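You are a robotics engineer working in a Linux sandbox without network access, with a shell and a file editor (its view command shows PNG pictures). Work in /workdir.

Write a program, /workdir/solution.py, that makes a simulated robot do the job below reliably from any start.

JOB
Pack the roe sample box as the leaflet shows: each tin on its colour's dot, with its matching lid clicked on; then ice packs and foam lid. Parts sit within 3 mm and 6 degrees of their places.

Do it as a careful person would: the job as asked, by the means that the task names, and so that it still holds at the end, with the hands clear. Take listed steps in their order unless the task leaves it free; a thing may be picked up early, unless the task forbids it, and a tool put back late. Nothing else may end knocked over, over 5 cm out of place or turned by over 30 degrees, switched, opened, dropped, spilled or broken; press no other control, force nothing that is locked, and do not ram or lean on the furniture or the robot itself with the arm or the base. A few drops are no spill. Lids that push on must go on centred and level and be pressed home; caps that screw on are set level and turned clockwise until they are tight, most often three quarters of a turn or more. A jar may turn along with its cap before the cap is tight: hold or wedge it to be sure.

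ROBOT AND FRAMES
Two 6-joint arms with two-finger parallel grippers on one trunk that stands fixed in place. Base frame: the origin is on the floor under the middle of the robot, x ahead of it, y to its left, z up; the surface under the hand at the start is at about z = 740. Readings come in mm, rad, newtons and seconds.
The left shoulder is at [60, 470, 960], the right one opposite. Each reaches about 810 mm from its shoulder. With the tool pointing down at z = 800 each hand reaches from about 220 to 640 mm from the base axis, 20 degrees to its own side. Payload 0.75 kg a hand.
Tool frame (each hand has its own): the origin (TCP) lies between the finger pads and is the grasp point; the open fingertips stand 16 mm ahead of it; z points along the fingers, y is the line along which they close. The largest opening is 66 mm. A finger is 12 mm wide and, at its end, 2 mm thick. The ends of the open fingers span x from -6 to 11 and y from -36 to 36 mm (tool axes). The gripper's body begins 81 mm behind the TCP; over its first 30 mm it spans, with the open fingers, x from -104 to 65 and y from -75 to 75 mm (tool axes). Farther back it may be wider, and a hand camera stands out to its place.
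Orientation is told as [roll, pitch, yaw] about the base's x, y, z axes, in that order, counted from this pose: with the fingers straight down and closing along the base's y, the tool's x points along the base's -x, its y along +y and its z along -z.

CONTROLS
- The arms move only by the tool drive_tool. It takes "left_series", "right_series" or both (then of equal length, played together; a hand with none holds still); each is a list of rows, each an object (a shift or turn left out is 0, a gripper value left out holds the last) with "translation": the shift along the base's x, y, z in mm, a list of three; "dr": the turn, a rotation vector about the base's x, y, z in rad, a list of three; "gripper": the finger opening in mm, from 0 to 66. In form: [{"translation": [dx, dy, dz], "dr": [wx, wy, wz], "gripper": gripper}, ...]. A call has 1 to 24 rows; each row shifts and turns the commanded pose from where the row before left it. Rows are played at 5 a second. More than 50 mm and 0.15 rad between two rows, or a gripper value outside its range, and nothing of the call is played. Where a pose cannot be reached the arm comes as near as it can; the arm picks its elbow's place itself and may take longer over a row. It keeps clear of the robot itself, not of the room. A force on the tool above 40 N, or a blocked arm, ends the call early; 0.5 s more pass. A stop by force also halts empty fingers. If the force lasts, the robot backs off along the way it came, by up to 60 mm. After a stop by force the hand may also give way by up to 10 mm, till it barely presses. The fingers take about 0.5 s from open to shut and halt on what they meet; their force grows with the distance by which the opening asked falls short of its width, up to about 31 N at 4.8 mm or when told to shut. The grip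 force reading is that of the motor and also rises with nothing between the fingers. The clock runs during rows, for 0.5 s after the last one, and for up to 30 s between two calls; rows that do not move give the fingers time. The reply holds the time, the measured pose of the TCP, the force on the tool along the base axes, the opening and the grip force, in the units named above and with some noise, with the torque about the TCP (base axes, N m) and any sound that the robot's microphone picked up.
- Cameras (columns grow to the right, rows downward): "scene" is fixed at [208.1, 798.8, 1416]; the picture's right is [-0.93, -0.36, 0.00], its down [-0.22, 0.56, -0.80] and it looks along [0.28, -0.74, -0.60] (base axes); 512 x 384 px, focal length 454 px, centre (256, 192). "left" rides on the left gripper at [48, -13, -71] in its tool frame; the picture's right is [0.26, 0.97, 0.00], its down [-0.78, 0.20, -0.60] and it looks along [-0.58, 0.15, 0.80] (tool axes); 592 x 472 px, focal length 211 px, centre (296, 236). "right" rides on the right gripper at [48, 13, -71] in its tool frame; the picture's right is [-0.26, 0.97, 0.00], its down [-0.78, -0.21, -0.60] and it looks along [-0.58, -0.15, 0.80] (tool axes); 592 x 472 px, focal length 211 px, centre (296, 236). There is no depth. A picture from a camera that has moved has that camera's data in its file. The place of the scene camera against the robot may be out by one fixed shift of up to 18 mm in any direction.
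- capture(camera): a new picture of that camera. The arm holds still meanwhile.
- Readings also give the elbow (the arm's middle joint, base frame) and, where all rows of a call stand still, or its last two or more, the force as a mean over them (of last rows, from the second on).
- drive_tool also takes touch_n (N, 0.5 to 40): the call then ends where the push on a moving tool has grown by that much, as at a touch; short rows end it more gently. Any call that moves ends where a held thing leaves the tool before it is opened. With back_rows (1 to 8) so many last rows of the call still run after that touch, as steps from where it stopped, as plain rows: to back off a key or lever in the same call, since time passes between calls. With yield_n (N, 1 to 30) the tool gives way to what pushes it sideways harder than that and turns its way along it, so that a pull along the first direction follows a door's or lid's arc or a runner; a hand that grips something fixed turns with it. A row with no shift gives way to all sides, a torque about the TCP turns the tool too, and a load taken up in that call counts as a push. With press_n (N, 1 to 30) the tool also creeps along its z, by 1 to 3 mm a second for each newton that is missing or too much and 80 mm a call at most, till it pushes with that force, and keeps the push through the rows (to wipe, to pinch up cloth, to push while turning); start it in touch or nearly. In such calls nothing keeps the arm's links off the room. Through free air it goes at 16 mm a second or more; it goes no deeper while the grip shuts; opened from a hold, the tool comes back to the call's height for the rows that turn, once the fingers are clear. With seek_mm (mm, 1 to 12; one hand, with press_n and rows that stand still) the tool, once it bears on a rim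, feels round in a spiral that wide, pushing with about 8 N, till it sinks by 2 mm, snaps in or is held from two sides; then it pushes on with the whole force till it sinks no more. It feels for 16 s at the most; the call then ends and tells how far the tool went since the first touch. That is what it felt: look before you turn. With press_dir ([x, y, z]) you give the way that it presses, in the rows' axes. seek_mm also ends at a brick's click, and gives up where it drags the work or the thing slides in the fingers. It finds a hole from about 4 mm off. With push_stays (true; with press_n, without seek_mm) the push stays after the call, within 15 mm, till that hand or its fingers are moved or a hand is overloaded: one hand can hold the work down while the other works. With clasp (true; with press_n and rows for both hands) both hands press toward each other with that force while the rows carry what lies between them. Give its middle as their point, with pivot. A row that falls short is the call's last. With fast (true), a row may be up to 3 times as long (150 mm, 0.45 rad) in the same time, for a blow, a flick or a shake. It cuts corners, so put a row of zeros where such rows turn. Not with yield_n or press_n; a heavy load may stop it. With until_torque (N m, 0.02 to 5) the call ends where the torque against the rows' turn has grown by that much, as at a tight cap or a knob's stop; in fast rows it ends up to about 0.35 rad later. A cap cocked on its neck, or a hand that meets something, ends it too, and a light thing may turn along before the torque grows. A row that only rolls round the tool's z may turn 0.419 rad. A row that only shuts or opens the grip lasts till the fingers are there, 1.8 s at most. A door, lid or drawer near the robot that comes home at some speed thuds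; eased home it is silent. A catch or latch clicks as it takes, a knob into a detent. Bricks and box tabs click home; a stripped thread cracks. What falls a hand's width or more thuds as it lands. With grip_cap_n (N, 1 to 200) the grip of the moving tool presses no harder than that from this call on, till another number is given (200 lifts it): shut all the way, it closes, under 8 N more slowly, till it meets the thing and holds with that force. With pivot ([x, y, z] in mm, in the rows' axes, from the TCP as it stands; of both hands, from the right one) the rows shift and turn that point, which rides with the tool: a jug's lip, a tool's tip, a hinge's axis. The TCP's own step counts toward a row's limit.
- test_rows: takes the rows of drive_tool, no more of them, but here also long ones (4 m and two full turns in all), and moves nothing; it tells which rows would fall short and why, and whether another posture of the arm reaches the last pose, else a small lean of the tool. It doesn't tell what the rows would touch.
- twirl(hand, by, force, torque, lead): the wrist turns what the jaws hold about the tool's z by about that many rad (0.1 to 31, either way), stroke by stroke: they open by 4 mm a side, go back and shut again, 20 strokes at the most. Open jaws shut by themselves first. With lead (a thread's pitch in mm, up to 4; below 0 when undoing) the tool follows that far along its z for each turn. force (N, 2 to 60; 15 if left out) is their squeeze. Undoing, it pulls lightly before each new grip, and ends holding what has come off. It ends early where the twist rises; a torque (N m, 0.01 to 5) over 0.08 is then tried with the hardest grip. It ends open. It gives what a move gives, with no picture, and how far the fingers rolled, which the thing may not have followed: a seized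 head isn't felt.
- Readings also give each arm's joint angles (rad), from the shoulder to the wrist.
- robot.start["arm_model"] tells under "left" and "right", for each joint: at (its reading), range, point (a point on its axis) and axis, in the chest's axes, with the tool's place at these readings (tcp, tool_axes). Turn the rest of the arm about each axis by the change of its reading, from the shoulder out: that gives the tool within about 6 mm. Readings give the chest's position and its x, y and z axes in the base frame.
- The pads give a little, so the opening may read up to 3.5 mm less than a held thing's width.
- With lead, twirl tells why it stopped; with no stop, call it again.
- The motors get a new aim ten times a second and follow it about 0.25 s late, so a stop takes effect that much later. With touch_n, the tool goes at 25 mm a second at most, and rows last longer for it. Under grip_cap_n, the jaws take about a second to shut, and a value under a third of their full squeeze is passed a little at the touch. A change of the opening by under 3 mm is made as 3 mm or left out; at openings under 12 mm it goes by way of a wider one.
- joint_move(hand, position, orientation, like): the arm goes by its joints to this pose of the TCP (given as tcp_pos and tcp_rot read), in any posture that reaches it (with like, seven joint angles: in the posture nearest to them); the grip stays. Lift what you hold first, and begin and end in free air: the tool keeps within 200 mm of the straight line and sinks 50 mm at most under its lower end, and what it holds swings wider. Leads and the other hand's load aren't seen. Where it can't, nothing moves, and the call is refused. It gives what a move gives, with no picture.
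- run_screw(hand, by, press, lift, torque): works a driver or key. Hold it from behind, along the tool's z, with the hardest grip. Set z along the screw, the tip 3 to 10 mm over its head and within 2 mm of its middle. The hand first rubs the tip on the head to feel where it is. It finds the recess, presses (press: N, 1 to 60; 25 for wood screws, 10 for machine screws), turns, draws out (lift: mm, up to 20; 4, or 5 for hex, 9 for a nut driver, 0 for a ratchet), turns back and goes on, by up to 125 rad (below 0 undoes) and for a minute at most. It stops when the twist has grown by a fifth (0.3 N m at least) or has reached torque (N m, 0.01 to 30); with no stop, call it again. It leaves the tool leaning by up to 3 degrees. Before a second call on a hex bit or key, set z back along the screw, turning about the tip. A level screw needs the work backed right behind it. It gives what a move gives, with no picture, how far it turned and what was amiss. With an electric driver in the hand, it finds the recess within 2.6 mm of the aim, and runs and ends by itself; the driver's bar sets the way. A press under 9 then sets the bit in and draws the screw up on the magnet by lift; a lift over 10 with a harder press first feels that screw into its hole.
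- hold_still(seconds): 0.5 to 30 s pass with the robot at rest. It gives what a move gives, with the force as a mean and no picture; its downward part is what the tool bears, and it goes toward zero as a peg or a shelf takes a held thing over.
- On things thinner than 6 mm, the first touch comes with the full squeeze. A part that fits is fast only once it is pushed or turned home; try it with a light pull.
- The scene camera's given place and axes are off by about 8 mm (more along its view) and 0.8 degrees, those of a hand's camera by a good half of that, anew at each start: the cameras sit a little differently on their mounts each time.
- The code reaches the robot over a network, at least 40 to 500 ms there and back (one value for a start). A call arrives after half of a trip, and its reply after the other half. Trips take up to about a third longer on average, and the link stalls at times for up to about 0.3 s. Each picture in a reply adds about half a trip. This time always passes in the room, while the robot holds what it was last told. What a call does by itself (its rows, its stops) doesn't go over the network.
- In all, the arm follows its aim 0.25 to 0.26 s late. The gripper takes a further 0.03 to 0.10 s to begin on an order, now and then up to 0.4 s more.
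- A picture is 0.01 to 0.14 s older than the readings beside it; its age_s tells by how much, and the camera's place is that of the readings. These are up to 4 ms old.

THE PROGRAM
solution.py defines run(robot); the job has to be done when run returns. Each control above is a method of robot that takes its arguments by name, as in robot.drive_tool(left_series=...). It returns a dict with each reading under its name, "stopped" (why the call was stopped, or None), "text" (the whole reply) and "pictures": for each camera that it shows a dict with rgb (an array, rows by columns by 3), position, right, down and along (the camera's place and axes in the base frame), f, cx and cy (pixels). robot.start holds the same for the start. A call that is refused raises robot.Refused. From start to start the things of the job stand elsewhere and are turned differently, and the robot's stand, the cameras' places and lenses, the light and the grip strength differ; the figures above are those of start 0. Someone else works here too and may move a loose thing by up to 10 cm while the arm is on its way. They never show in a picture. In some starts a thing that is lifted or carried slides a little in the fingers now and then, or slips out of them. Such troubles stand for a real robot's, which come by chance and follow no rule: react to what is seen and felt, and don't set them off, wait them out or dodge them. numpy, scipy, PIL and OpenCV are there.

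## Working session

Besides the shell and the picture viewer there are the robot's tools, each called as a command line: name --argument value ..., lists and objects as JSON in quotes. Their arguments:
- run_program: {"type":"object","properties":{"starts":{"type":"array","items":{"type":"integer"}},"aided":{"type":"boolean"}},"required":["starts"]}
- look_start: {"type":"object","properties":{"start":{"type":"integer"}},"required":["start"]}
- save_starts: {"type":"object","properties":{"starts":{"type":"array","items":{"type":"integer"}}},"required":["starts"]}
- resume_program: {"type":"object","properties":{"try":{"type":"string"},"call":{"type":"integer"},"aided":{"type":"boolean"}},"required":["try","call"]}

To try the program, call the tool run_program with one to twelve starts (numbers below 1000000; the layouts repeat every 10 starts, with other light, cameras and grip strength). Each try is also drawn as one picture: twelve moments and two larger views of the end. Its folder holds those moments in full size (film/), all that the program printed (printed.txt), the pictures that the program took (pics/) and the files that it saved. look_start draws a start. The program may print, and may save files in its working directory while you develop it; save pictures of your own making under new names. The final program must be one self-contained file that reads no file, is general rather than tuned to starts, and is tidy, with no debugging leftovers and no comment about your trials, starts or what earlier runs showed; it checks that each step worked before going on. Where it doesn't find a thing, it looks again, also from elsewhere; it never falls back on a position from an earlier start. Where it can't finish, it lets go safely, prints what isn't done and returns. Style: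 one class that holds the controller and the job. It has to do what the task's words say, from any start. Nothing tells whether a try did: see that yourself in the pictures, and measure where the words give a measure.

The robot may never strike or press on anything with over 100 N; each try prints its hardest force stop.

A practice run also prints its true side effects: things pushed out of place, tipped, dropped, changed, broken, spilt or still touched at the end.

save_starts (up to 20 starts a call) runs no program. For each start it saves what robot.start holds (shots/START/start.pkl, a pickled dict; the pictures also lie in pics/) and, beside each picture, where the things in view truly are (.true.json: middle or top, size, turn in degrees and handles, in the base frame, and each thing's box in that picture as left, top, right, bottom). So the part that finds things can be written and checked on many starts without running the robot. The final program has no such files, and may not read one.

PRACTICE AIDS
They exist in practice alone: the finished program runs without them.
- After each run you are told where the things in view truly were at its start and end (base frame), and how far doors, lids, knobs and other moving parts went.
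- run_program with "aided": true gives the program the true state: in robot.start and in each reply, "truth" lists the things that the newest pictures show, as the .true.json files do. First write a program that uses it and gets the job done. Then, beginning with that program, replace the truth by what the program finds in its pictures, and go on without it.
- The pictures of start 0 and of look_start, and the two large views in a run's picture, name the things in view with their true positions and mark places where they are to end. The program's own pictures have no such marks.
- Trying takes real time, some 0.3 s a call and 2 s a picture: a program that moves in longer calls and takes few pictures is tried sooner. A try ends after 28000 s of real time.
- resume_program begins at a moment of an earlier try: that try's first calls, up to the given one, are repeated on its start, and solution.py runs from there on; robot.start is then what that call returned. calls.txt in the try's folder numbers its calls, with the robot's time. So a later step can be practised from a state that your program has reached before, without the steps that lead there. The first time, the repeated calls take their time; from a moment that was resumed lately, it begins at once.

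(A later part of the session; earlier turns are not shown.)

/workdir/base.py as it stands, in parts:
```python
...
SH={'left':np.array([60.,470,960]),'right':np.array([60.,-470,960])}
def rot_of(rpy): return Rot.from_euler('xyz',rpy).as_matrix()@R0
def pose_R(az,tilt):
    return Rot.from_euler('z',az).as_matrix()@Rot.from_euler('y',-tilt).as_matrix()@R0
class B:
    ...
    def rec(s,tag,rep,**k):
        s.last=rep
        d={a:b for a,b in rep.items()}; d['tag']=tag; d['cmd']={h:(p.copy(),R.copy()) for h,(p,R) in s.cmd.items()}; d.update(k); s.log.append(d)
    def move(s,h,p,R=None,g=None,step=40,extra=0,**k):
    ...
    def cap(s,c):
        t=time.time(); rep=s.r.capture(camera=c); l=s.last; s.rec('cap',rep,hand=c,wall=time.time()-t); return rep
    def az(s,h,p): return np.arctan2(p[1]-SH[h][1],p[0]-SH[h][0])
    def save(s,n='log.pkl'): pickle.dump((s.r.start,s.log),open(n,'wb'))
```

run_program --starts '[0]' --aided true

```text
start 0: the program ran to its end; ended at 45 s after 33 calls; force stops 0; side effects: none; picture: runs/003_start0/film.png
truly, at the start (base frame, mm): orange roe tin middle [610.0, 222.0, 757.0], turned -104.0 degrees; orange roe tin middle [347.0, -46.0, 757.0], turned 19.0 degrees; black roe tin middle [518.0, 229.0, 757.0], turned 9.0 degrees; black roe tin middle [571.0, 125.0, 757.0], turned -61.0 degrees; yellow roe tin middle [627.0, 322.0, 757.0], turned 77.0 degrees; yellow roe tin middle [294.0, 214.0, 757.0], turned -66.0 degrees; small ice pack middle [431.0, 148.0, 760.0], turned -162.0 degrees; small ice pack middle [316.0, -174.0, 760.0], turned -153.0 degrees; foam box lid middle [526.0, -493.0, 762.0], turned -19.0 degrees; orange tin lid middle [480.0, 311.0, 746.0], turned 82.0 degrees; orange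 tin lid middle [640.0, 421.0, 746.0], turned 80.0 degrees; black tin lid middle [383.0, 262.0, 746.0], turned 75.0 degrees; black tin lid middle [265.0, -90.0, 746.0], turned -14.0 degrees; yellow tin lid middle [307.0, 79.0, 746.0], turned 115.0 degrees; yellow tin lid middle [400.0, 353.0, 746.0], turned -64.0 degrees; foam sample box middle [495.0, -100.0, 771.0], turned -90.0 degrees
truly, at the end (base frame, mm): orange roe tin middle [610.0, 222.0, 757.0], turned -104.0 degrees; orange roe tin middle [347.0, -46.0, 757.0], turned 19.0 degrees; black roe tin middle [518.0, 229.0, 757.0], turned 9.0 degrees; black roe tin middle [571.0, 125.0, 757.0], turned -61.0 degrees; yellow roe tin middle [627.0, 322.0, 757.0], turned 77.0 degrees; yellow roe tin middle [294.0, 214.0, 757.0], turned -66.0 degrees; small ice pack middle [431.0, 148.0, 760.0], turned -162.0 degrees; small ice pack middle [316.0, -174.0, 760.0], turned -153.0 degrees; foam box lid middle [526.0, -493.0, 762.0], turned -19.0 degrees; orange tin lid middle [480.0, 311.0, 746.0], turned 82.0 degrees; orange tin lid middle [640.0, 421.0, 746.0], turned 80.0 degrees; black tin lid middle [383.0, 262.0, 746.0], turned 75.0 degrees; black tin lid middle [265.0, -90.0, 746.0], turned -14.0 degrees; yellow tin lid middle [307.0, 79.0, 746.0], turned 115.0 degrees; yellow tin lid middle [400.0, 353.0, 746.0], turned -64.0 degrees; foam sample box middle [495.0, -100.0, 771.0], turned -90.0 degrees
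0, 399.8, 1001.1]
left_tcp_rot: [0.003, 0.017, 0.0]
left_wrist_force: [9.0, -3.3, 2.7]
left_ft_torque: [0.13, 0.24, 0.0]
left_opening: 66.0
left_grip_force: 0.1
left_joint angles: [0.253, -0.229, 0.0, 2.018, 0.0, 1.372, 0.251]
left_elbow: [50.1, 473.0, 1266.1]
right_tcp_pos: [284.4, -47.8, 1043.5]
right_tcp_rot: [-0.012, 0.007, 0.005]
right_wrist_force: [4.5, 8.0, 4.9]
right_ft_torque: [-0.31, 0.09, 0.01]
right_opening: 66.0
right_grip_force: 0.1
right_joint angles: [1.082, 0.447, 0.0, 0.995, 0.002, 1.714, 1.077]
right_elbow: [146.0, -307.9, 1205.1]
left joints allow a turn about the tool's z of: [3.316, -2.793]
chest position: [-0.2, 0.0, 960.0]
chest axes: [[1.0, 0.0, 0.0], [0.0, 1.0, 0.0], [0.0, 0.0, 1.0]]
right cmd [ 400. -150. 1000.] err [ 0.1 -0.5 -0.4] [ 0.4  1.5 -0.2] F [8.2, 7.6, 4.0] t 4.5 None [] 1.38
right cmd [ 450. -130.  950.] err [-3.3 -2.8  2.4] [0.7 1.3 0.1] F [-12.3, -9.2, -1.8] t 6.9 None [] 1.15
right cmd [ 490. -100.  900.] err [-3.1 -1.7  1.3] [0.6 0.9 0.2] F [-17.1, -14.3, -2.2] t 9.2 None [] 1.19
right cmd [ 490. -100.  900.] err [ -3.6  -1.8 -12. ] [-0.5  2.1  0.6] F [13.8, 12.1, -2.1] t 11.8 None [] 1.39
right cmd [ 490. -100.  860.] err [ -4.9  -2.8 -11. ] [-0.4  2.2  0.7] F [11.4, 10.9, -4.7] t 14.1 None [] 1.1
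right cmd [ 495. -160.  860.] err [-4.5 -1.4  2.5] [0.9 0.8 0.2] F [-14.7, -9.0, 0.0] t 17.1 None [] 1.67
right cmd [520. -40. 850.] err [-4.4 -3.7  0.6] [0.2 1.4 0.6] F [-4.0, -4.6, 3.6] t 20.1 None [] 1.79
right cmd [ 460. -170.  850.] err [-3.3 -2.6 -7.7] [0.2 1.7 0.2] F [11.1, 8.4, -6.0] t 22.8 None [] 1.73
right cmd [ 460. -170.  900.] err [-2.8 -2.8  2.2] [ 0.7  1.  -0.5] F [-14.7, -10.8, -2.2] t 25.8 None [] 1.81
right cmd [ 450. -450.  950.] err [-1.1  0.  -2.1] [ 0.9  1.1 -0. ] F [13.9, 0.9, 0.0] t 29.3 None [] 2.01
right cmd [ 480. -480.  880.] err [-5.6  1.2  3.8] [1.2 0.8 0.2] F [-10.3, 0.1, 1.1] t 31.9 None [] 1.23
taken
dict_keys(['stopped', 'text', 'taken', 'truth', 'pictures'])
right cmd [ 480. -480.  950.] err [-3.9  1.2 -8. ] [1.4 1.6 0.3] F [1.9, 0.1, -6.3] t 33.8 None [] 1.02
right cmd [ 480. -480.  950.] err [-3.5  1.  -6.1] [ 1.2  1.5 -0.1] F [7.4, 0.4, -3.6] t 35.8 None [] 0.94
right cmd [ 480. -480.  950.] err [-3.3  0.9 -5.6] [ 1.2  1.3 -0.1] F [7.5, -0.2, -3.5] t 38.1 None [] 0.95
right cmd [ 480. -480.  950.] err [-3.   0.7 -5.2] [ 1.2  1.3 -0.1] F [10.2, -0.5, -2.2] t 40.6 None [] 1.01
right cmd [ 480. -480.  950.] err [-2.9  0.6 -4.8] [ 1.1  1.2 -0.1] F [10.1, -0.8, -0.7] t 43.2 None [] 1.06
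```

```bash
cd /workdir; ls runs/003_start0 runs/003_start0/pics | head -60; cat > mont.py <<'E'
import sys,cv2,numpy as np
def mont(ims,cols,out,scale=1):
    ims=[cv2.resize(i,None,fx=scale,fy=scale,interpolation=cv2.INTER_AREA if scale<1 else cv2.INTER_CUBIC) if scale!=1 else i for i in ims]
    H=max(i.shape[0] for i in ims);W=max(i.shape[1] for i in ims)
    rows=(len(ims)+cols-1)//cols
    M=np.zeros((rows*H,cols*W,3),np.uint8)
    for k,i in enumerate(ims): M[k//cols*H:k//cols*H+i.shape[0],k%cols*W:k%cols*W+i.shape[1]]=i
    cv2.imwrite(out,M)
if __name__=='__main__':
    mont([cv2.imread(f) for f in sys.argv[4:]],int(sys.argv[2]),sys.argv[1],float(sys.argv[3]))
E
python3 mont.py v/m.png 3 1 $(ls runs/003_start0/pics/*right.png | sed -n '3,11p')
```

```text
runs/003_start0:
calls.txt
film
film.png
log.pkl
pics
printed.txt
solution.py

runs/003_start0/pics:
000_left.json
000_left.png
000_right.json
000_right.png
000_scene.json
000_scene.png
003_right.json
003_right.png
006_right.json
006_right.png
008_right.json
008_right.png
010_right.json
010_right.png
013_right.json
013_right.png
015_right.json
015_right.png
018_right.json
018_right.png
021_right.json
021_right.png
023_right.json
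023_right.png
026_right.json
026_right.png
028_right.json
028_right.png
032_right.json
032_right.png
034_right.json
034_right.png
036_right.json
036_right.png
039_right.json
039_right.png
040_scene.json
040_scene.png
```

View /workdir/v/m.png

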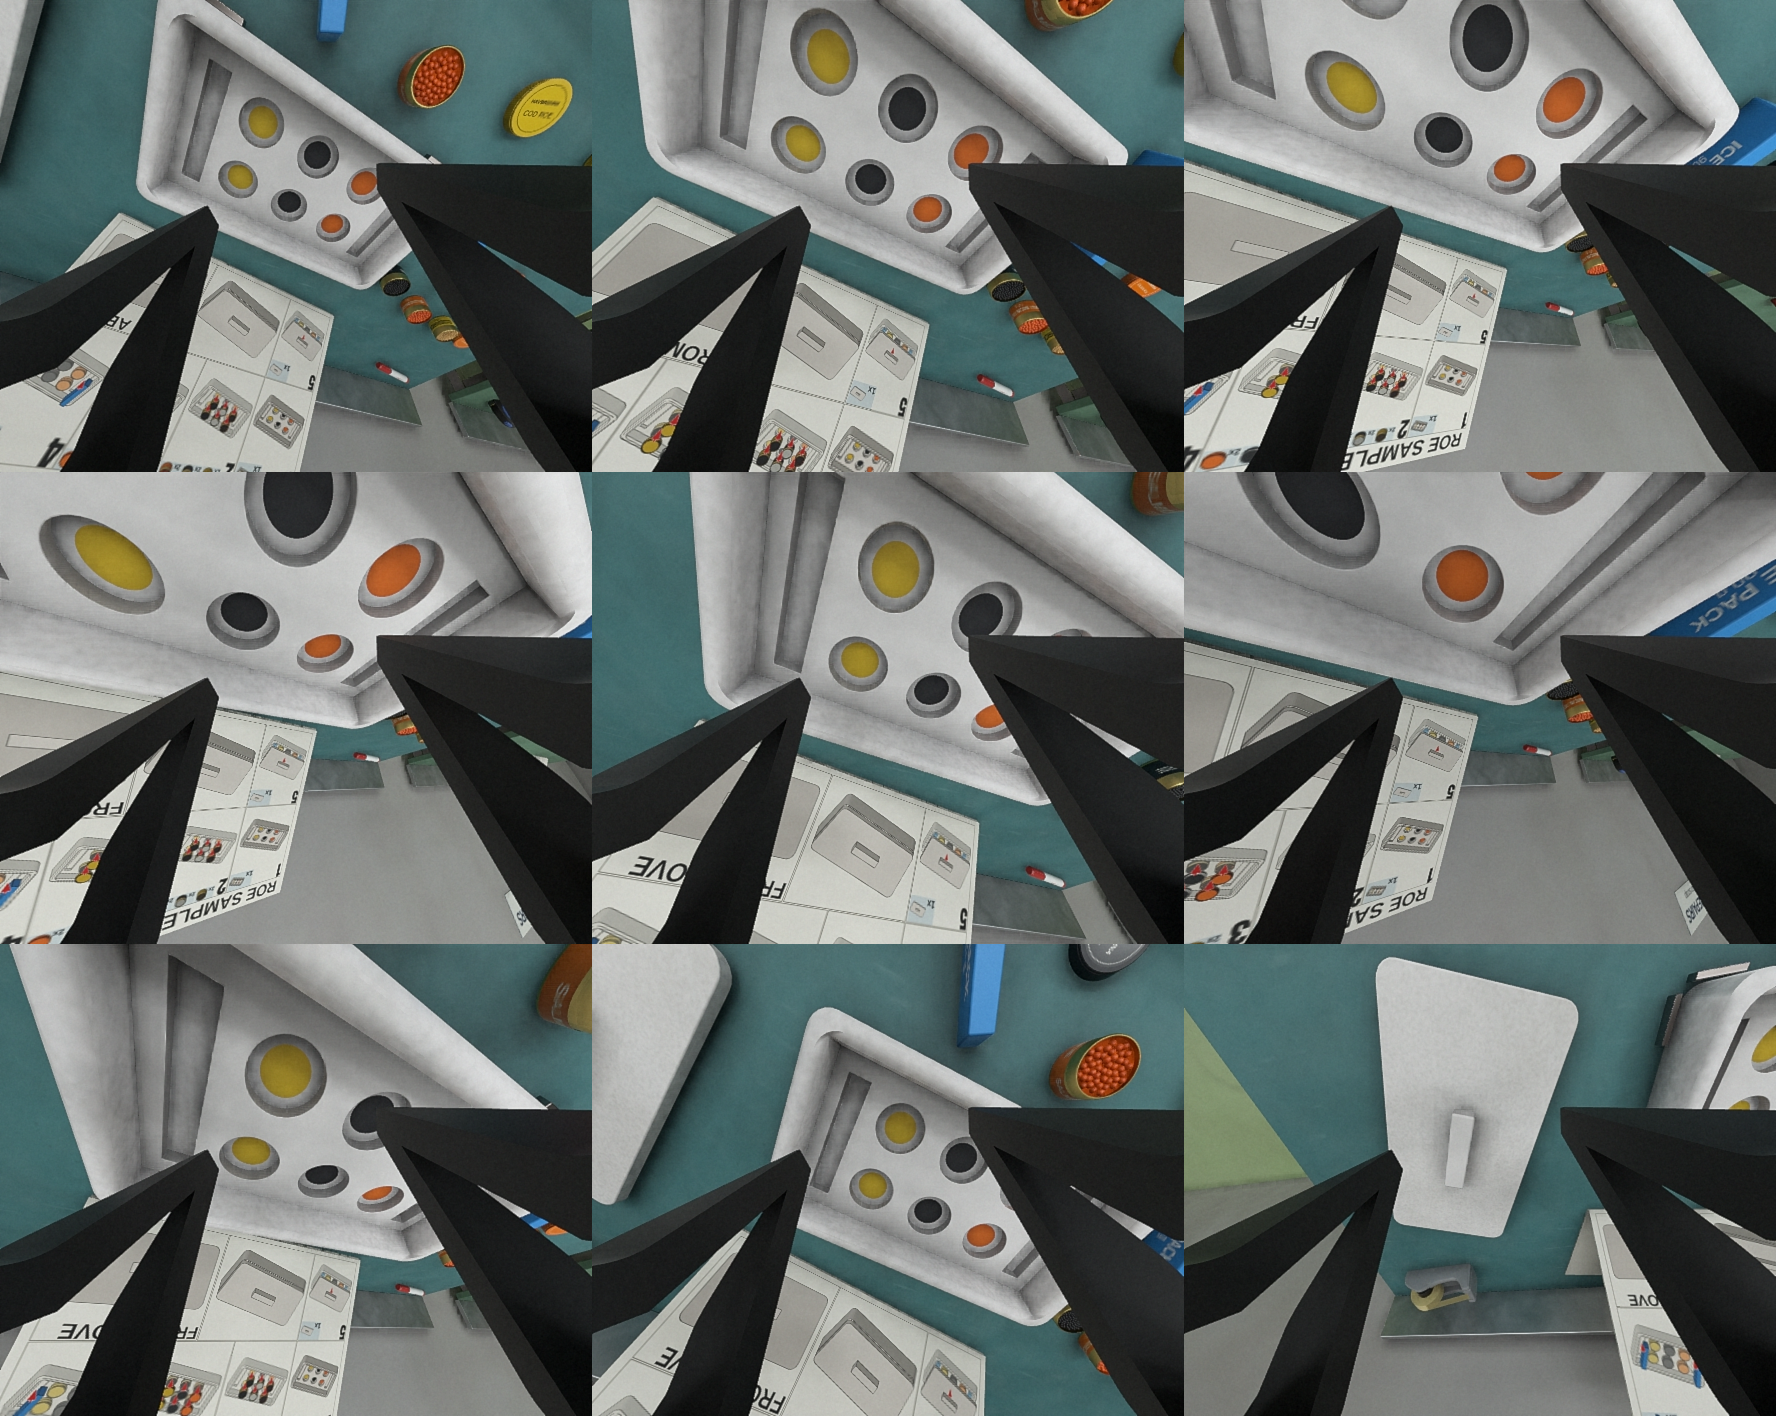

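```bash
cd /workdir; cat > geo.py <<'E'
import numpy as np, cv2, pickle
from scipy.spatial.transform import Rotation as Rot
from scipy.ndimage import map_coordinates
from scipy.optimize import least_squares
def cam_of(p):
    R=np.array([p['right'],p['down'],p['along']]).T
    u,_,v=np.linalg.svd(R); return np.array(p['position'],float),u@v
def proj(C,R,P,f=210.6,cx=295.5,cy=235.5,k1=0):
    q=(np.asarray(P)-C)@R; z=np.maximum(q[...,2:3],1)
    n=q[...,:2]/z
    n=n*(1+k1*(n**2).sum(-1,keepdims=True))
    return n*f+[cx,cy]
def circle(c,r,n=48):
    a=np.arange(n)*2*np.pi/n
    return np.array(c)+r*np.c_[np.cos(a),np.sin(a),0*a], np.c_[-np.sin(a),np.cos(a),0*a]
def seg(a,b,n=12):
    a=np.array(a,float);b=np.array(b,float);t=(np.arange(n)+.5)/n
    return a+t[:,None]*(b-a),np.tile((b-a)/np.linalg.norm(b-a),(n,1))
def search(img,uv,nrm,L):
    t=np.arange(-L,L+.01,.5)
    pts=uv[:,None,:]+t[None,:,None]*nrm[:,None,:]
    prof=np.stack([map_coordinates(img[:,:,c],[pts[...,1],pts[...,0]],order=1,mode='nearest') for c in range(3)],-1)
    g=np.linalg.norm(prof[:,2:]-prof[:,:-2],axis=-1); t=t[1:-1]
    k=np.argmax(g*np.exp(-.5*(t/L)**2),1).clip(1,len(t)-2); i=np.arange(len(uv))
    a,b,c=g[i,k-1],g[i,k],g[i,k+1]
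    d=t[k]+.5*np.clip(.5*(a-c)/np.minimum(a-2*b+c,-1e-6),-1,1)
    return d,b
def pics(run):
    st,log=pickle.load(open(run+'/log.pkl','rb')); out=[]; last=st
    for d in log:
        if d['tag']=='cap' and d['hand']!='scene': out.append((d['hand'],d['pictures'][d['hand']],last,d))
        elif d['tag']!='cap': last=d
    return st,out
E
cat > f1.py <<'E'
from geo import *
from mont import mont
st,P=pics('runs/003_start0')
ims=[]
for h,p,rd,d in P[1:9]:
    C,R=cam_of(p); im=p['rgb'][:,:,::-1].copy()
    for sx in(-1,1):
        for sy in (-1,0,1):
            for u in proj(C,R,circle([495+sx*35,-100+sy*70,750],17)[0]): cv2.circle(im,tuple(int(round(a)) for a in u),1,(0,255,0),-1)
    cs=[[495+a*93,-100+b*163,802] for a,b in ((1,1),(1,-1),(-1,-1),(-1,1))]
    for i in range(4):
        for u in proj(C,R,seg(cs[i],cs[i-1],40)[0]): cv2.circle(im,tuple(int(round(a)) for a in u),1,(0,0,255),-1)
    ims.append(im)
mont(ims[:6],3,'v/m.png')
E
python3 f1.py
```

```text
(no output)
```

View /workdir/v/m.png

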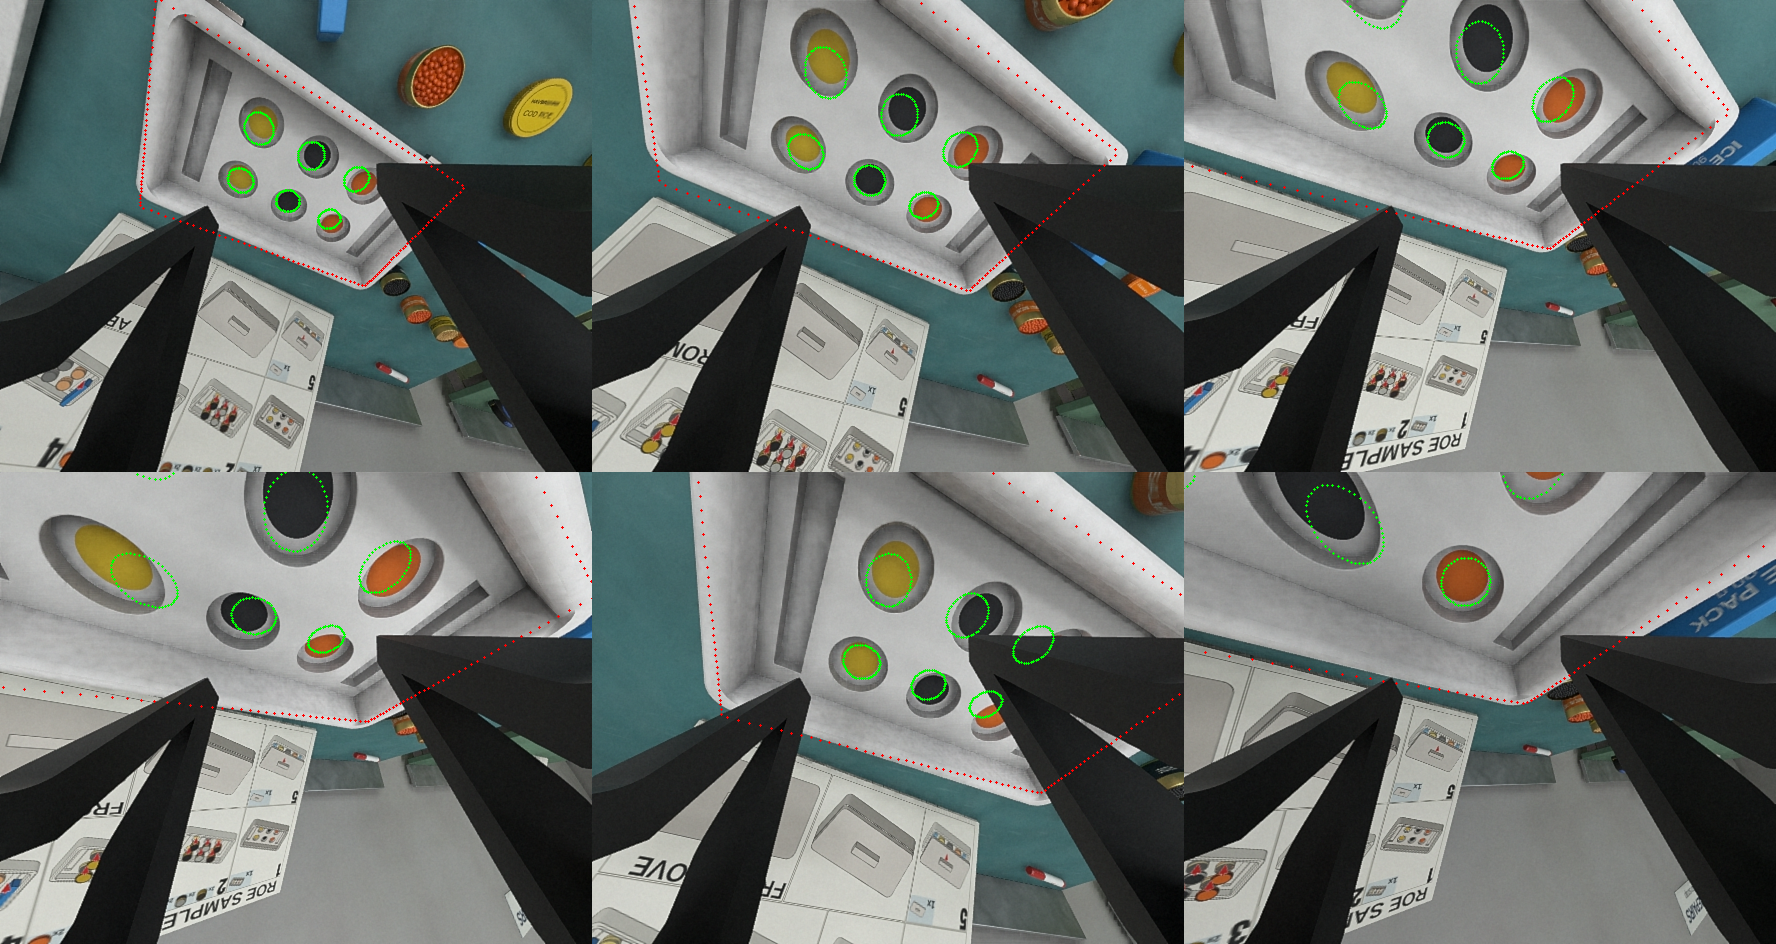

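```bash
cd /workdir; cat > f2.py <<'E'
from geo import *
from mont import mont
st,P=pics('runs/003_start0'); P=P[0:9]
fm=np.max([p['rgb'].max(2) for h,p,_,_ in pics('runs/003_start0')[1][:11]],0)<62
fm=cv2.dilate(fm.astype(np.uint8),np.ones((11,11)))>0
B=np.array([495,-100,0.])
names='px py rd zd rp zp sy0 sy1 sx f k1'.split()
g0=np.array([36,72,16,752,24.5,762,118,140,62,210.6,0])
def model(g,full):
    px,py,rd,zd,rp,zp,sy0,sy1,sx,f,k1=g; L=[]
    for a in(-1,1):
        for b in(-1,0,1):
            L.append(circle([a*px,b*py,zd],rd))
            if full:L.append(circle([a*px,b*py,zp],rp))
    L+= [seg([93,-140,802],[93,140,802],40),seg([-70,163,802],[70,163,802],20),seg([-70,-163,802],[70,-163,802],20),seg([-93,-140,802],[-93,140,802],40)]
    if full>1:
        for b in(-1,1):
            L+=[seg([-55,b*sy0,zp],[55,b*sy0,zp]),seg([-55,b*sy1,zp],[55,b*sy1,zp])]
            for a in (-1,1): L+=[seg([a*sx,b*122,zp],[a*sx,b*136,zp],5)]
    return np.vstack([l[0] for l in L])+B,np.vstack([l[1] for l in L])
cams=[cam_of(p) for h,p,_,_ in P]
def cam(i,x): C,R=cams[i]; return C+x[:3],Rot.from_rotvec(x[3:]).as_matrix()@R
x=np.r_[g0,np.zeros(6*len(P))];ng=len(g0)
for it,(L,full) in enumerate([(14,0),(12,0),(8,0),(6,0),(4,0),(6,1),(5,1),(4,1),(3,1),(5,2),(4,2),(3,2),(2,2),(2,2)]):
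    M,T=model(x[:ng],full);obs=[]
    for i,(h,p,_,_) in enumerate(P):
        C,R=cam(i,x[ng+6*i:][:6]);uv=proj(C,R,M,x[9],k1=x[10]);t=proj(C,R,M+T*.1,x[9],k1=x[10])-uv;t/=np.linalg.norm(t,axis=1)[:,None]+1e-9;n=np.c_[-t[:,1],t[:,0]]
        ok=(uv>5).all(1)&(uv<[586,466]).all(1)&((M-C)@R[:,2]>10);ui=uv.clip(0,[591,471]).astype(int);ok&=~fm[ui[:,1],ui[:,0]]
        d,gr=search(p['rgb'].astype(np.float32),uv,n,L);ok&=gr>12
        obs.append((ok,(uv+d[:,None]*n)[ok],n[ok]))
    def res(x):
        M,T=model(x[:ng],full);r=[(x[:ng]-g0)*np.r_[[.02]*9,.02 if it>8 else 100,.1 if it>8 else 1e4]]
        for i,(ok,u,n) in enumerate(obs):
            C,R=cam(i,x[ng+6*i:][:6]);r.append(((proj(C,R,M[ok],x[9],k1=x[10])-u)*n).sum(1))
        return np.concatenate(r)
    s=least_squares(res,x,loss='cauchy',f_scale=L/6,x_scale='jac',max_nfev=15);x=s.x
    print(L,np.median(abs(s.fun)).round(2),dict(zip(names,x[:ng].round(3).tolist())))
ims=[]
for i,(h,p,rd,_) in enumerate(P):
    e=x[ng+6*i:][:6];C,R=cam(i,e);dR=Rot.from_rotvec(e[3:]).as_matrix();t=np.array(rd[h+'_tcp_pos'])
    print('cam',e[:3].round(1),np.degrees(e[3:]).round(2),'tcp',(C+dR@(t-cams[i][0])-t).round(1),rd[h+'_joint angles'],rd[h+'_wrist_force'])
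    im=p['rgb'][:,:,::-1].copy()
    for u in proj(C,R,model(x[:ng],2)[0],x[9],k1=x[10]).clip(-1e3,1e3): cv2.circle(im,tuple(int(round(a)) for a in u),0,(0,255,0),-1)
    ims.append(im)
mont(ims[2:6],2,'v/m.png',1.4)
pickle.dump(([cam(i,x[ng+6*i:][:6]) for i in range(len(P))],x[:ng]),open('v/cams3.pkl','wb'))
E
python3 f2.py
```

```text
14 1.43 {'px': 34.734, 'py': 70.017, 'rd': 16.063, 'zd': 756.252, 'rp': 24.5, 'zp': 762.0, 'sy0': 118.0, 'sy1': 140.0, 'sx': 62.0, 'f': 210.599, 'k1': -0.0}
12 0.56 {'px': 35.111, 'py': 70.48, 'rd': 16.147, 'zd': 756.569, 'rp': 24.5, 'zp': 762.0, 'sy0': 118.0, 'sy1': 140.0, 'sx': 62.0, 'f': 210.6, 'k1': -0.0}
8 0.25 {'px': 35.033, 'py': 70.32, 'rd': 15.975, 'zd': 757.55, 'rp': 24.5, 'zp': 762.0, 'sy0': 118.0, 'sy1': 140.0, 'sx': 62.0, 'f': 210.6, 'k1': -0.0}
6 0.2 {'px': 35.037, 'py': 70.19, 'rd': 15.9, 'zd': 757.956, 'rp': 24.5, 'zp': 762.0, 'sy0': 118.0, 'sy1': 140.0, 'sx': 62.0, 'f': 210.6, 'k1': -0.0}
4 0.16 {'px': 35.032, 'py': 70.115, 'rd': 15.858, 'zd': 758.218, 'rp': 24.5, 'zp': 762.0, 'sy0': 118.0, 'sy1': 140.0, 'sx': 62.0, 'f': 210.6, 'k1': -0.0}
6 0.19 {'px': 35.056, 'py': 70.195, 'rd': 15.89, 'zd': 758.091, 'rp': 23.683, 'zp': 769.302, 'sy0': 118.0, 'sy1': 140.0, 'sx': 62.0, 'f': 210.6, 'k1': -0.0}
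5 0.14 {'px': 35.04, 'py': 70.145, 'rd': 15.873, 'zd': 758.275, 'rp': 23.803, 'zp': 769.631, 'sy0': 118.0, 'sy1': 140.0, 'sx': 62.0, 'f': 210.6, 'k1': -0.0}
4 0.12 {'px': 35.027, 'py': 70.107, 'rd': 15.854, 'zd': 758.446, 'rp': 23.801, 'zp': 769.756, 'sy0': 118.0, 'sy1': 140.0, 'sx': 62.0, 'f': 210.6, 'k1': -0.0}
3 0.11 {'px': 35.017, 'py': 70.073, 'rd': 15.839, 'zd': 758.6, 'rp': 23.795, 'zp': 769.88, 'sy0': 118.0, 'sy1': 140.0, 'sx': 62.0, 'f': 210.6, 'k1': -0.0}
5 0.14 {'px': 35.035, 'py': 70.146, 'rd': 15.874, 'zd': 758.263, 'rp': 23.807, 'zp': 769.609, 'sy0': 118.202, 'sy1': 141.177, 'sx': 60.884, 'f': 210.3, 'k1': -0.001}
4 0.12 {'px': 35.026, 'py': 70.11, 'rd': 15.853, 'zd': 758.45, 'rp': 23.801, 'zp': 769.755, 'sy0': 118.023, 'sy1': 141.991, 'sx': 60.865, 'f': 210.378, 'k1': -0.001}
3 0.11 {'px': 35.017, 'py': 70.075, 'rd': 15.839, 'zd': 758.592, 'rp': 23.797, 'zp': 769.864, 'sy0': 118.092, 'sy1': 142.196, 'sx': 60.857, 'f': 210.397, 'k1': -0.001}
2 0.11 {'px': 35.014, 'py': 70.063, 'rd': 15.832, 'zd': 758.646, 'rp': 23.796, 'zp': 769.906, 'sy0': 118.057, 'sy1': 142.13, 'sx': 60.858, 'f': 210.396, 'k1': -0.001}
2 0.11 {'px': 35.015, 'py': 70.064, 'rd': 15.833, 'zd': 758.647, 'rp': 23.797, 'zp': 769.906, 'sy0': 118.054, 'sy1': 142.166, 'sx': 60.856, 'f': 210.397, 'k1': -0.0}
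cam [10.3  4.  -7.1] [-1.99 -0.27  2.78] tcp [ 9.5  3.5 -7.7] [0.745, 0.394, 0.0, 1.225, 0.023, 1.538, -0.009] [8.2, 7.6, 4.0]
cam [ 8.2  4.8 -7.6] [-2.08 -0.45  2.84] tcp [ 7.7  4.3 -8.1] [0.709, 0.588, 0.0, 1.065, 0.023, 1.497, -0.012] [-12.3, -9.2, -1.8]
cam [ 7.   5.4 -7.8] [-2.11 -0.61  2.71] tcp [ 6.7  4.8 -8.2] [0.705, 0.855, 0.0, 0.752, 0.019, 1.541, -0.01] [-17.1, -14.3, -2.2]
cam [10.3  8.  -5.2] [-2.43 -0.8   3.38] tcp [ 8.9  9.1 -5.9] [0.705, 0.595, 0.0, 1.304, 0.028, 0.927, -0.026] [13.8, 12.1, -2.1]
cam [10.4 10.1 -3.8] [-2.51 -0.91  3.82] tcp [ 8.2 12.5 -4.6] [0.703, 0.567, 0.0, 1.55, 0.052, 0.536, -0.052] [11.4, 10.9, -4.7]
cam [ 8.4  4.7 -7.9] [-2.15 -0.26  3.33] tcp [ 7.7  4.6 -8.4] [0.614, 0.719, 0.0, 1.136, 0.021, 1.29, -0.016] [-14.7, -9.0, 0.0]
cam [2.4 3.3 0.3] [-2.76 -1.25  3.12] tcp [ 0.8  4.7 -0.5] [0.744, 0.754, 0.0, 1.201, 0.038, 0.679, -0.037] [-4.0, -4.6, 3.6]
cam [10.8  6.8 -6.2] [-2.25 -0.33  3.9 ] tcp [ 9.1  8.3 -7. ] [0.634, 0.494, 0.0, 1.641, 0.035, 0.768, -0.033] [11.1, 8.4, -6.0]
cam [ 4.9  2.7 -9.2] [-1.75 -0.09  2.83] tcp [ 4.7  1.6 -9.4] [0.635, 0.771, 0.0, 0.93, 0.019, 1.71, -0.005] [-14.7, -10.8, -2.2]
```

View /workdir/v/m.png

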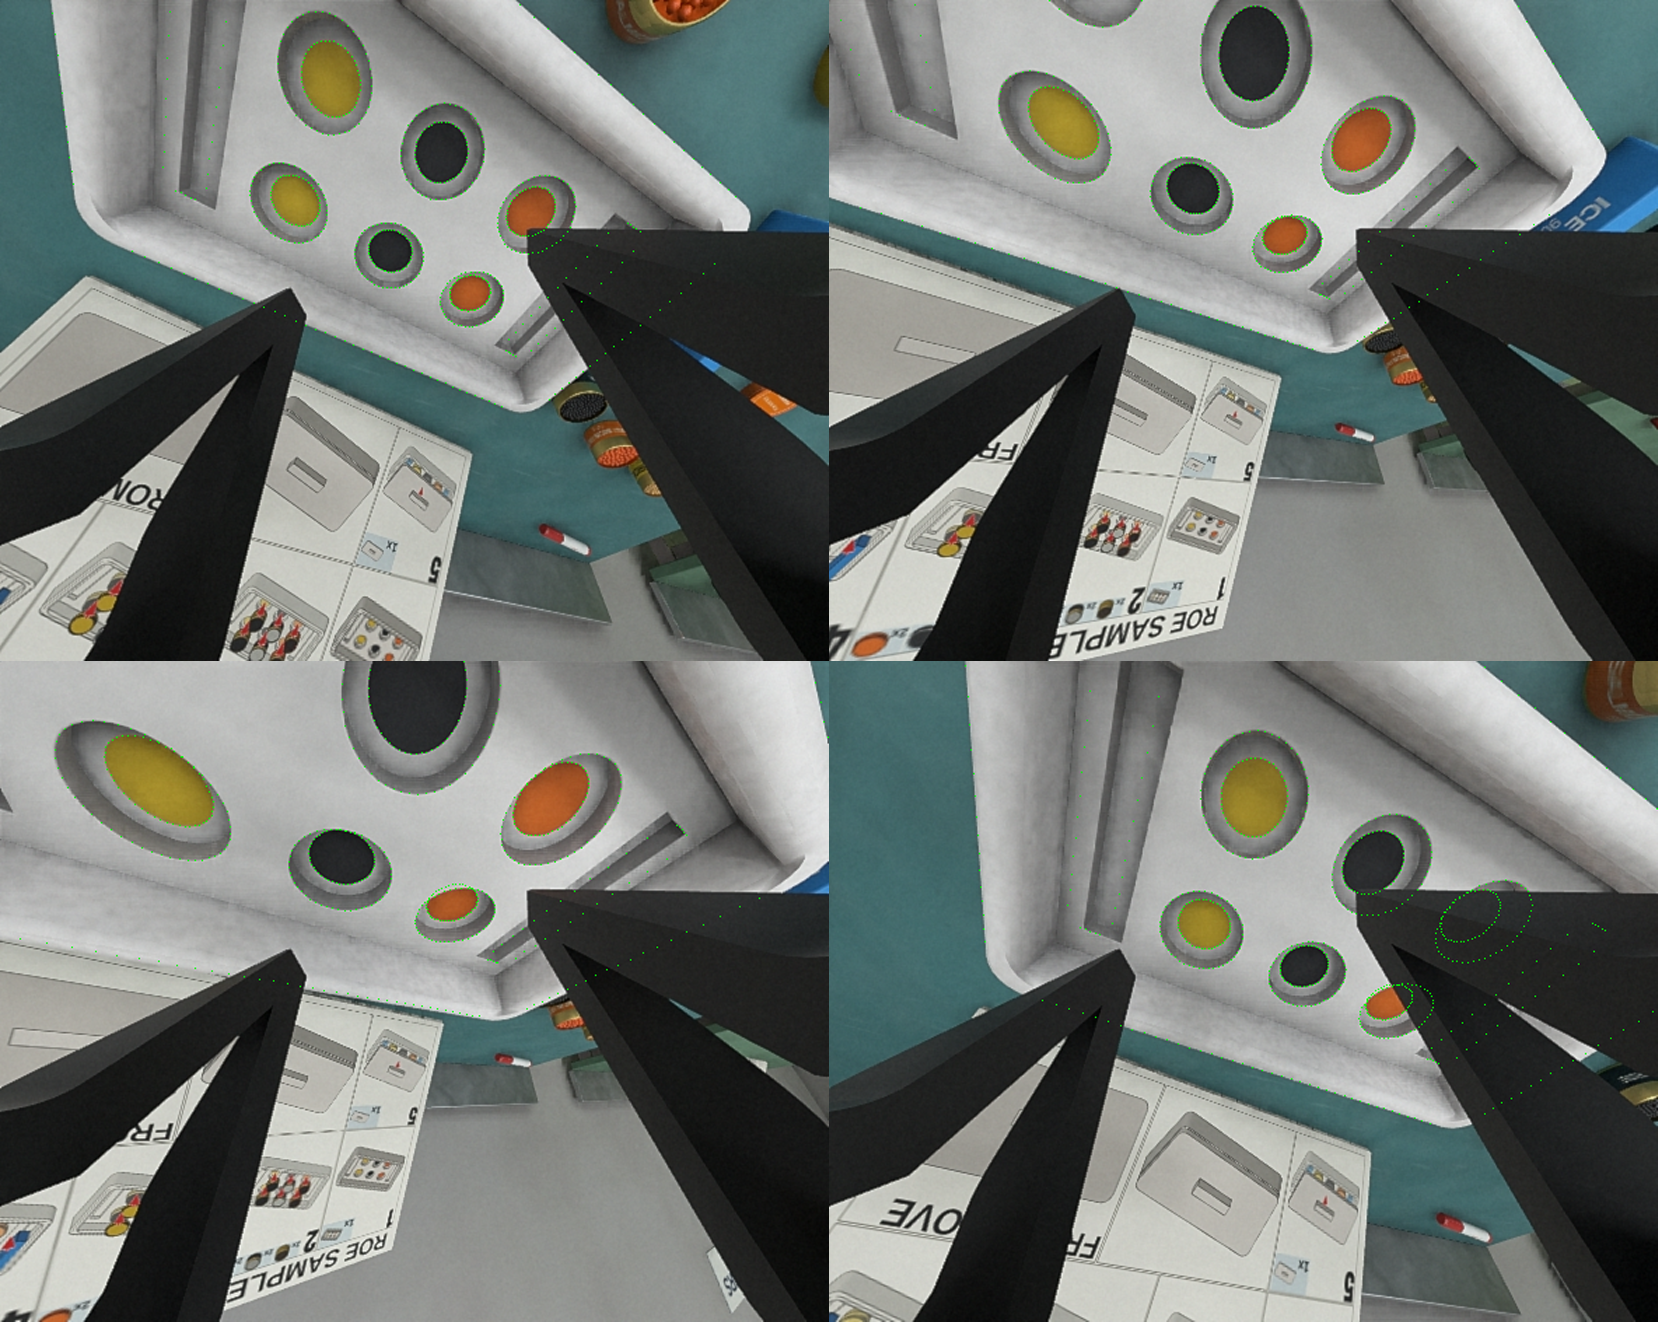

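```bash
cd /workdir; cat >> base.py <<'E'
def rx(a): c,s=np.cos(a),np.sin(a); return np.array([[1,0,0],[0,c,-s],[0,s,c]])
def ry(a): c,s=np.cos(a),np.sin(a); return np.array([[c,0,s],[0,1,0],[-s,0,c]])
def rz(a): c,s=np.cos(a),np.sin(a); return np.array([[c,-s,0],[s,c,0],[0,0,1]])
FL=np.array([[0,0,1.],[0,1,0],[-1,0,0]])
def fk(h,q):
    R=rz(q[0])@ry(q[1]); p=SH[h]+R@[60,0,300]; R=R@ry(q[2]-np.pi/2); p=p+300*R[:,0]
    R=R@rx(q[3])@ry(q[4])@rx(q[5]); return p+199.7*R[:,0],R@FL
def ik(h,p,R):
    w=p-199.7*R[:,2]-SH[h]; az=np.arctan2(w[1],w[0]); r=np.hypot(w[0],w[1]); d=np.hypot(r,w[2]); L=np.hypot(60,300); o=np.arctan2(60,300)
    bend=np.arccos(np.clip((d*d-L*L-9e4)/(600*L),-1,1))
    sh=np.arctan2(r,w[2])-np.arctan2(300*np.sin(bend),L+300*np.cos(bend))-o; el=bend+o
    M=(rz(az)@ry(sh+el-np.pi/2)).T@R@FL.T
    return np.array([az,sh,el,np.arctan2(M[1,0],-M[2,0]),np.arccos(np.clip(M[0,0],-1,1)),np.arctan2(M[0,1],M[0,2])])
def qread(h,d): return ik(h,np.array(d[h+'_tcp_pos']),rot_of(d[h+'_tcp_rot']))
E
cat > e2.py <<'E'
def run(robot):
    b=B(robot)
    h='right'
    b.move('left',[330,400,1000])
    p=np.array([480,-120,900.]); b.move(h,p,pose_R(b.az(h,p),np.radians(20)),extra=2)
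    q0=ik(h,*b.cmd[h])
    def goq(q,extra=0):
        p,R=fk(h,q); b.move(h,p,R,extra=extra)
    for j in range(6):
        st=[.004,.004,.004,.008,.008,.008][j]
        for k in [1,2,3,4,6,5,4,3,2,1,0,-1,-2,-3,-4,-6,-3,0]:
            q=q0.copy(); q[j]+=k*st*1.5; goq(q)
        b.cap(h)
    for k in range(4):
        b.rec('hold',robot.hold_still(seconds=2))
    b.save()
E
cat base.py e2.py > solution.py
python3 -c "
from base import *
np.set_printoptions(suppress=True,linewidth=200)
st,log=pickle.load(open('runs/003_start0/log.pkl','rb'));h='right';qp=qread(h,st)
for d in log:
    if d['tag']=='move':
        q=qread(h,d);qc=ik(h,*d['cmd'][h]);print(q.round(3),np.sign(q-qp).astype(int),((qc-q)*1000).round(1));qp=q
"
```

```text
[1.082 0.445 0.998 0.    1.713 1.077] [ 1  1 -1  1 -1  1] [-0.  -0.9  0.8 -0.   0.1 -0. ]
[ 0.744  0.392  1.229  0.023  1.536 -0.008] [-1 -1  1  1 -1 -1] [ 10.7 -10.5  14.8 -22.9 -19.5   8.4]
[ 0.708  0.586  1.067  0.023  1.498 -0.012] [-1  1 -1  1 -1 -1] [  8.8  11.5 -12.1 -23.   -8.7  12.5]
[ 0.705  0.851  0.76   0.019  1.537 -0.01 ] [-1  1 -1 -1  1  1] [  5.4  15.5 -25.1 -19.    4.4   9.5]
[ 0.705  0.594  1.307  0.027  0.925 -0.026] [-1 -1  1  1 -1 -1] [  6.  -19.6  -0.3 -27.5 -13.5  25.6]
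[ 0.703  0.566  1.551  0.053  0.535 -0.052] [-1 -1  1  1 -1 -1] [  7.6 -14.4  -4.1 -52.6 -15.9  52.4]
[ 0.614  0.717  1.14   0.022  1.287 -0.015] [-1  1 -1 -1  1  1] [  5.1  18.7 -26.  -21.9   5.   15.1]
[ 0.744  0.753  1.204  0.04   0.678 -0.038] [ 1  1  1  1 -1 -1] [  7.4  13.9 -18.8 -39.5 -11.2  37.6]
[ 0.634  0.491  1.642  0.033  0.768 -0.031] [-1 -1  1 -1  1  1] [  9.4 -11.2  -6.6 -33.   -3.4  31.4]
[ 0.635  0.769  0.933  0.019  1.709 -0.003] [ 1  1 -1 -1  1  1] [  8.9  13.5 -19.  -19.5  -1.8   3.5]
[ 0.043  0.169  1.734  0.017  1.257 -0.013] [-1 -1  1 -1 -1 -1] [  8.  -10.7   7.1 -16.7 -15.6  12.9]
[-0.031  0.326  1.737  0.023  1.094 -0.021] [-1  1  1  1 -1 -1] [  7.5  13.9  -7.9 -23.5 -20.3  21.1]
[-0.032  0.265  1.619  0.024  1.286 -0.02 ] [-1 -1 -1  1  1  1] [  8.2 -13.4  -8.8 -23.6  -6.3  19.6]
[-0.032  0.263  1.615  0.022  1.29  -0.012] [ 1 -1 -1 -1  1  1] [  7.8 -11.3  -5.  -21.7  -9.8  11.6]
[-0.032  0.261  1.615  0.022  1.289 -0.012] [-1 -1 -1  1 -1 -1] [  8.  -10.2  -4.9 -21.7  -9.1  11.9]
[-0.032  0.261  1.614  0.022  1.29  -0.012] [-1 -1 -1 -1  1 -1] [  8.5 -10.1  -3.6 -21.7  -9.5  12.3]
[-0.032  0.26   1.614  0.02   1.288 -0.011] [ 1 -1  1 -1 -1  1] [  7.8  -8.8  -4.1 -19.7  -8.2  11. ]
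```

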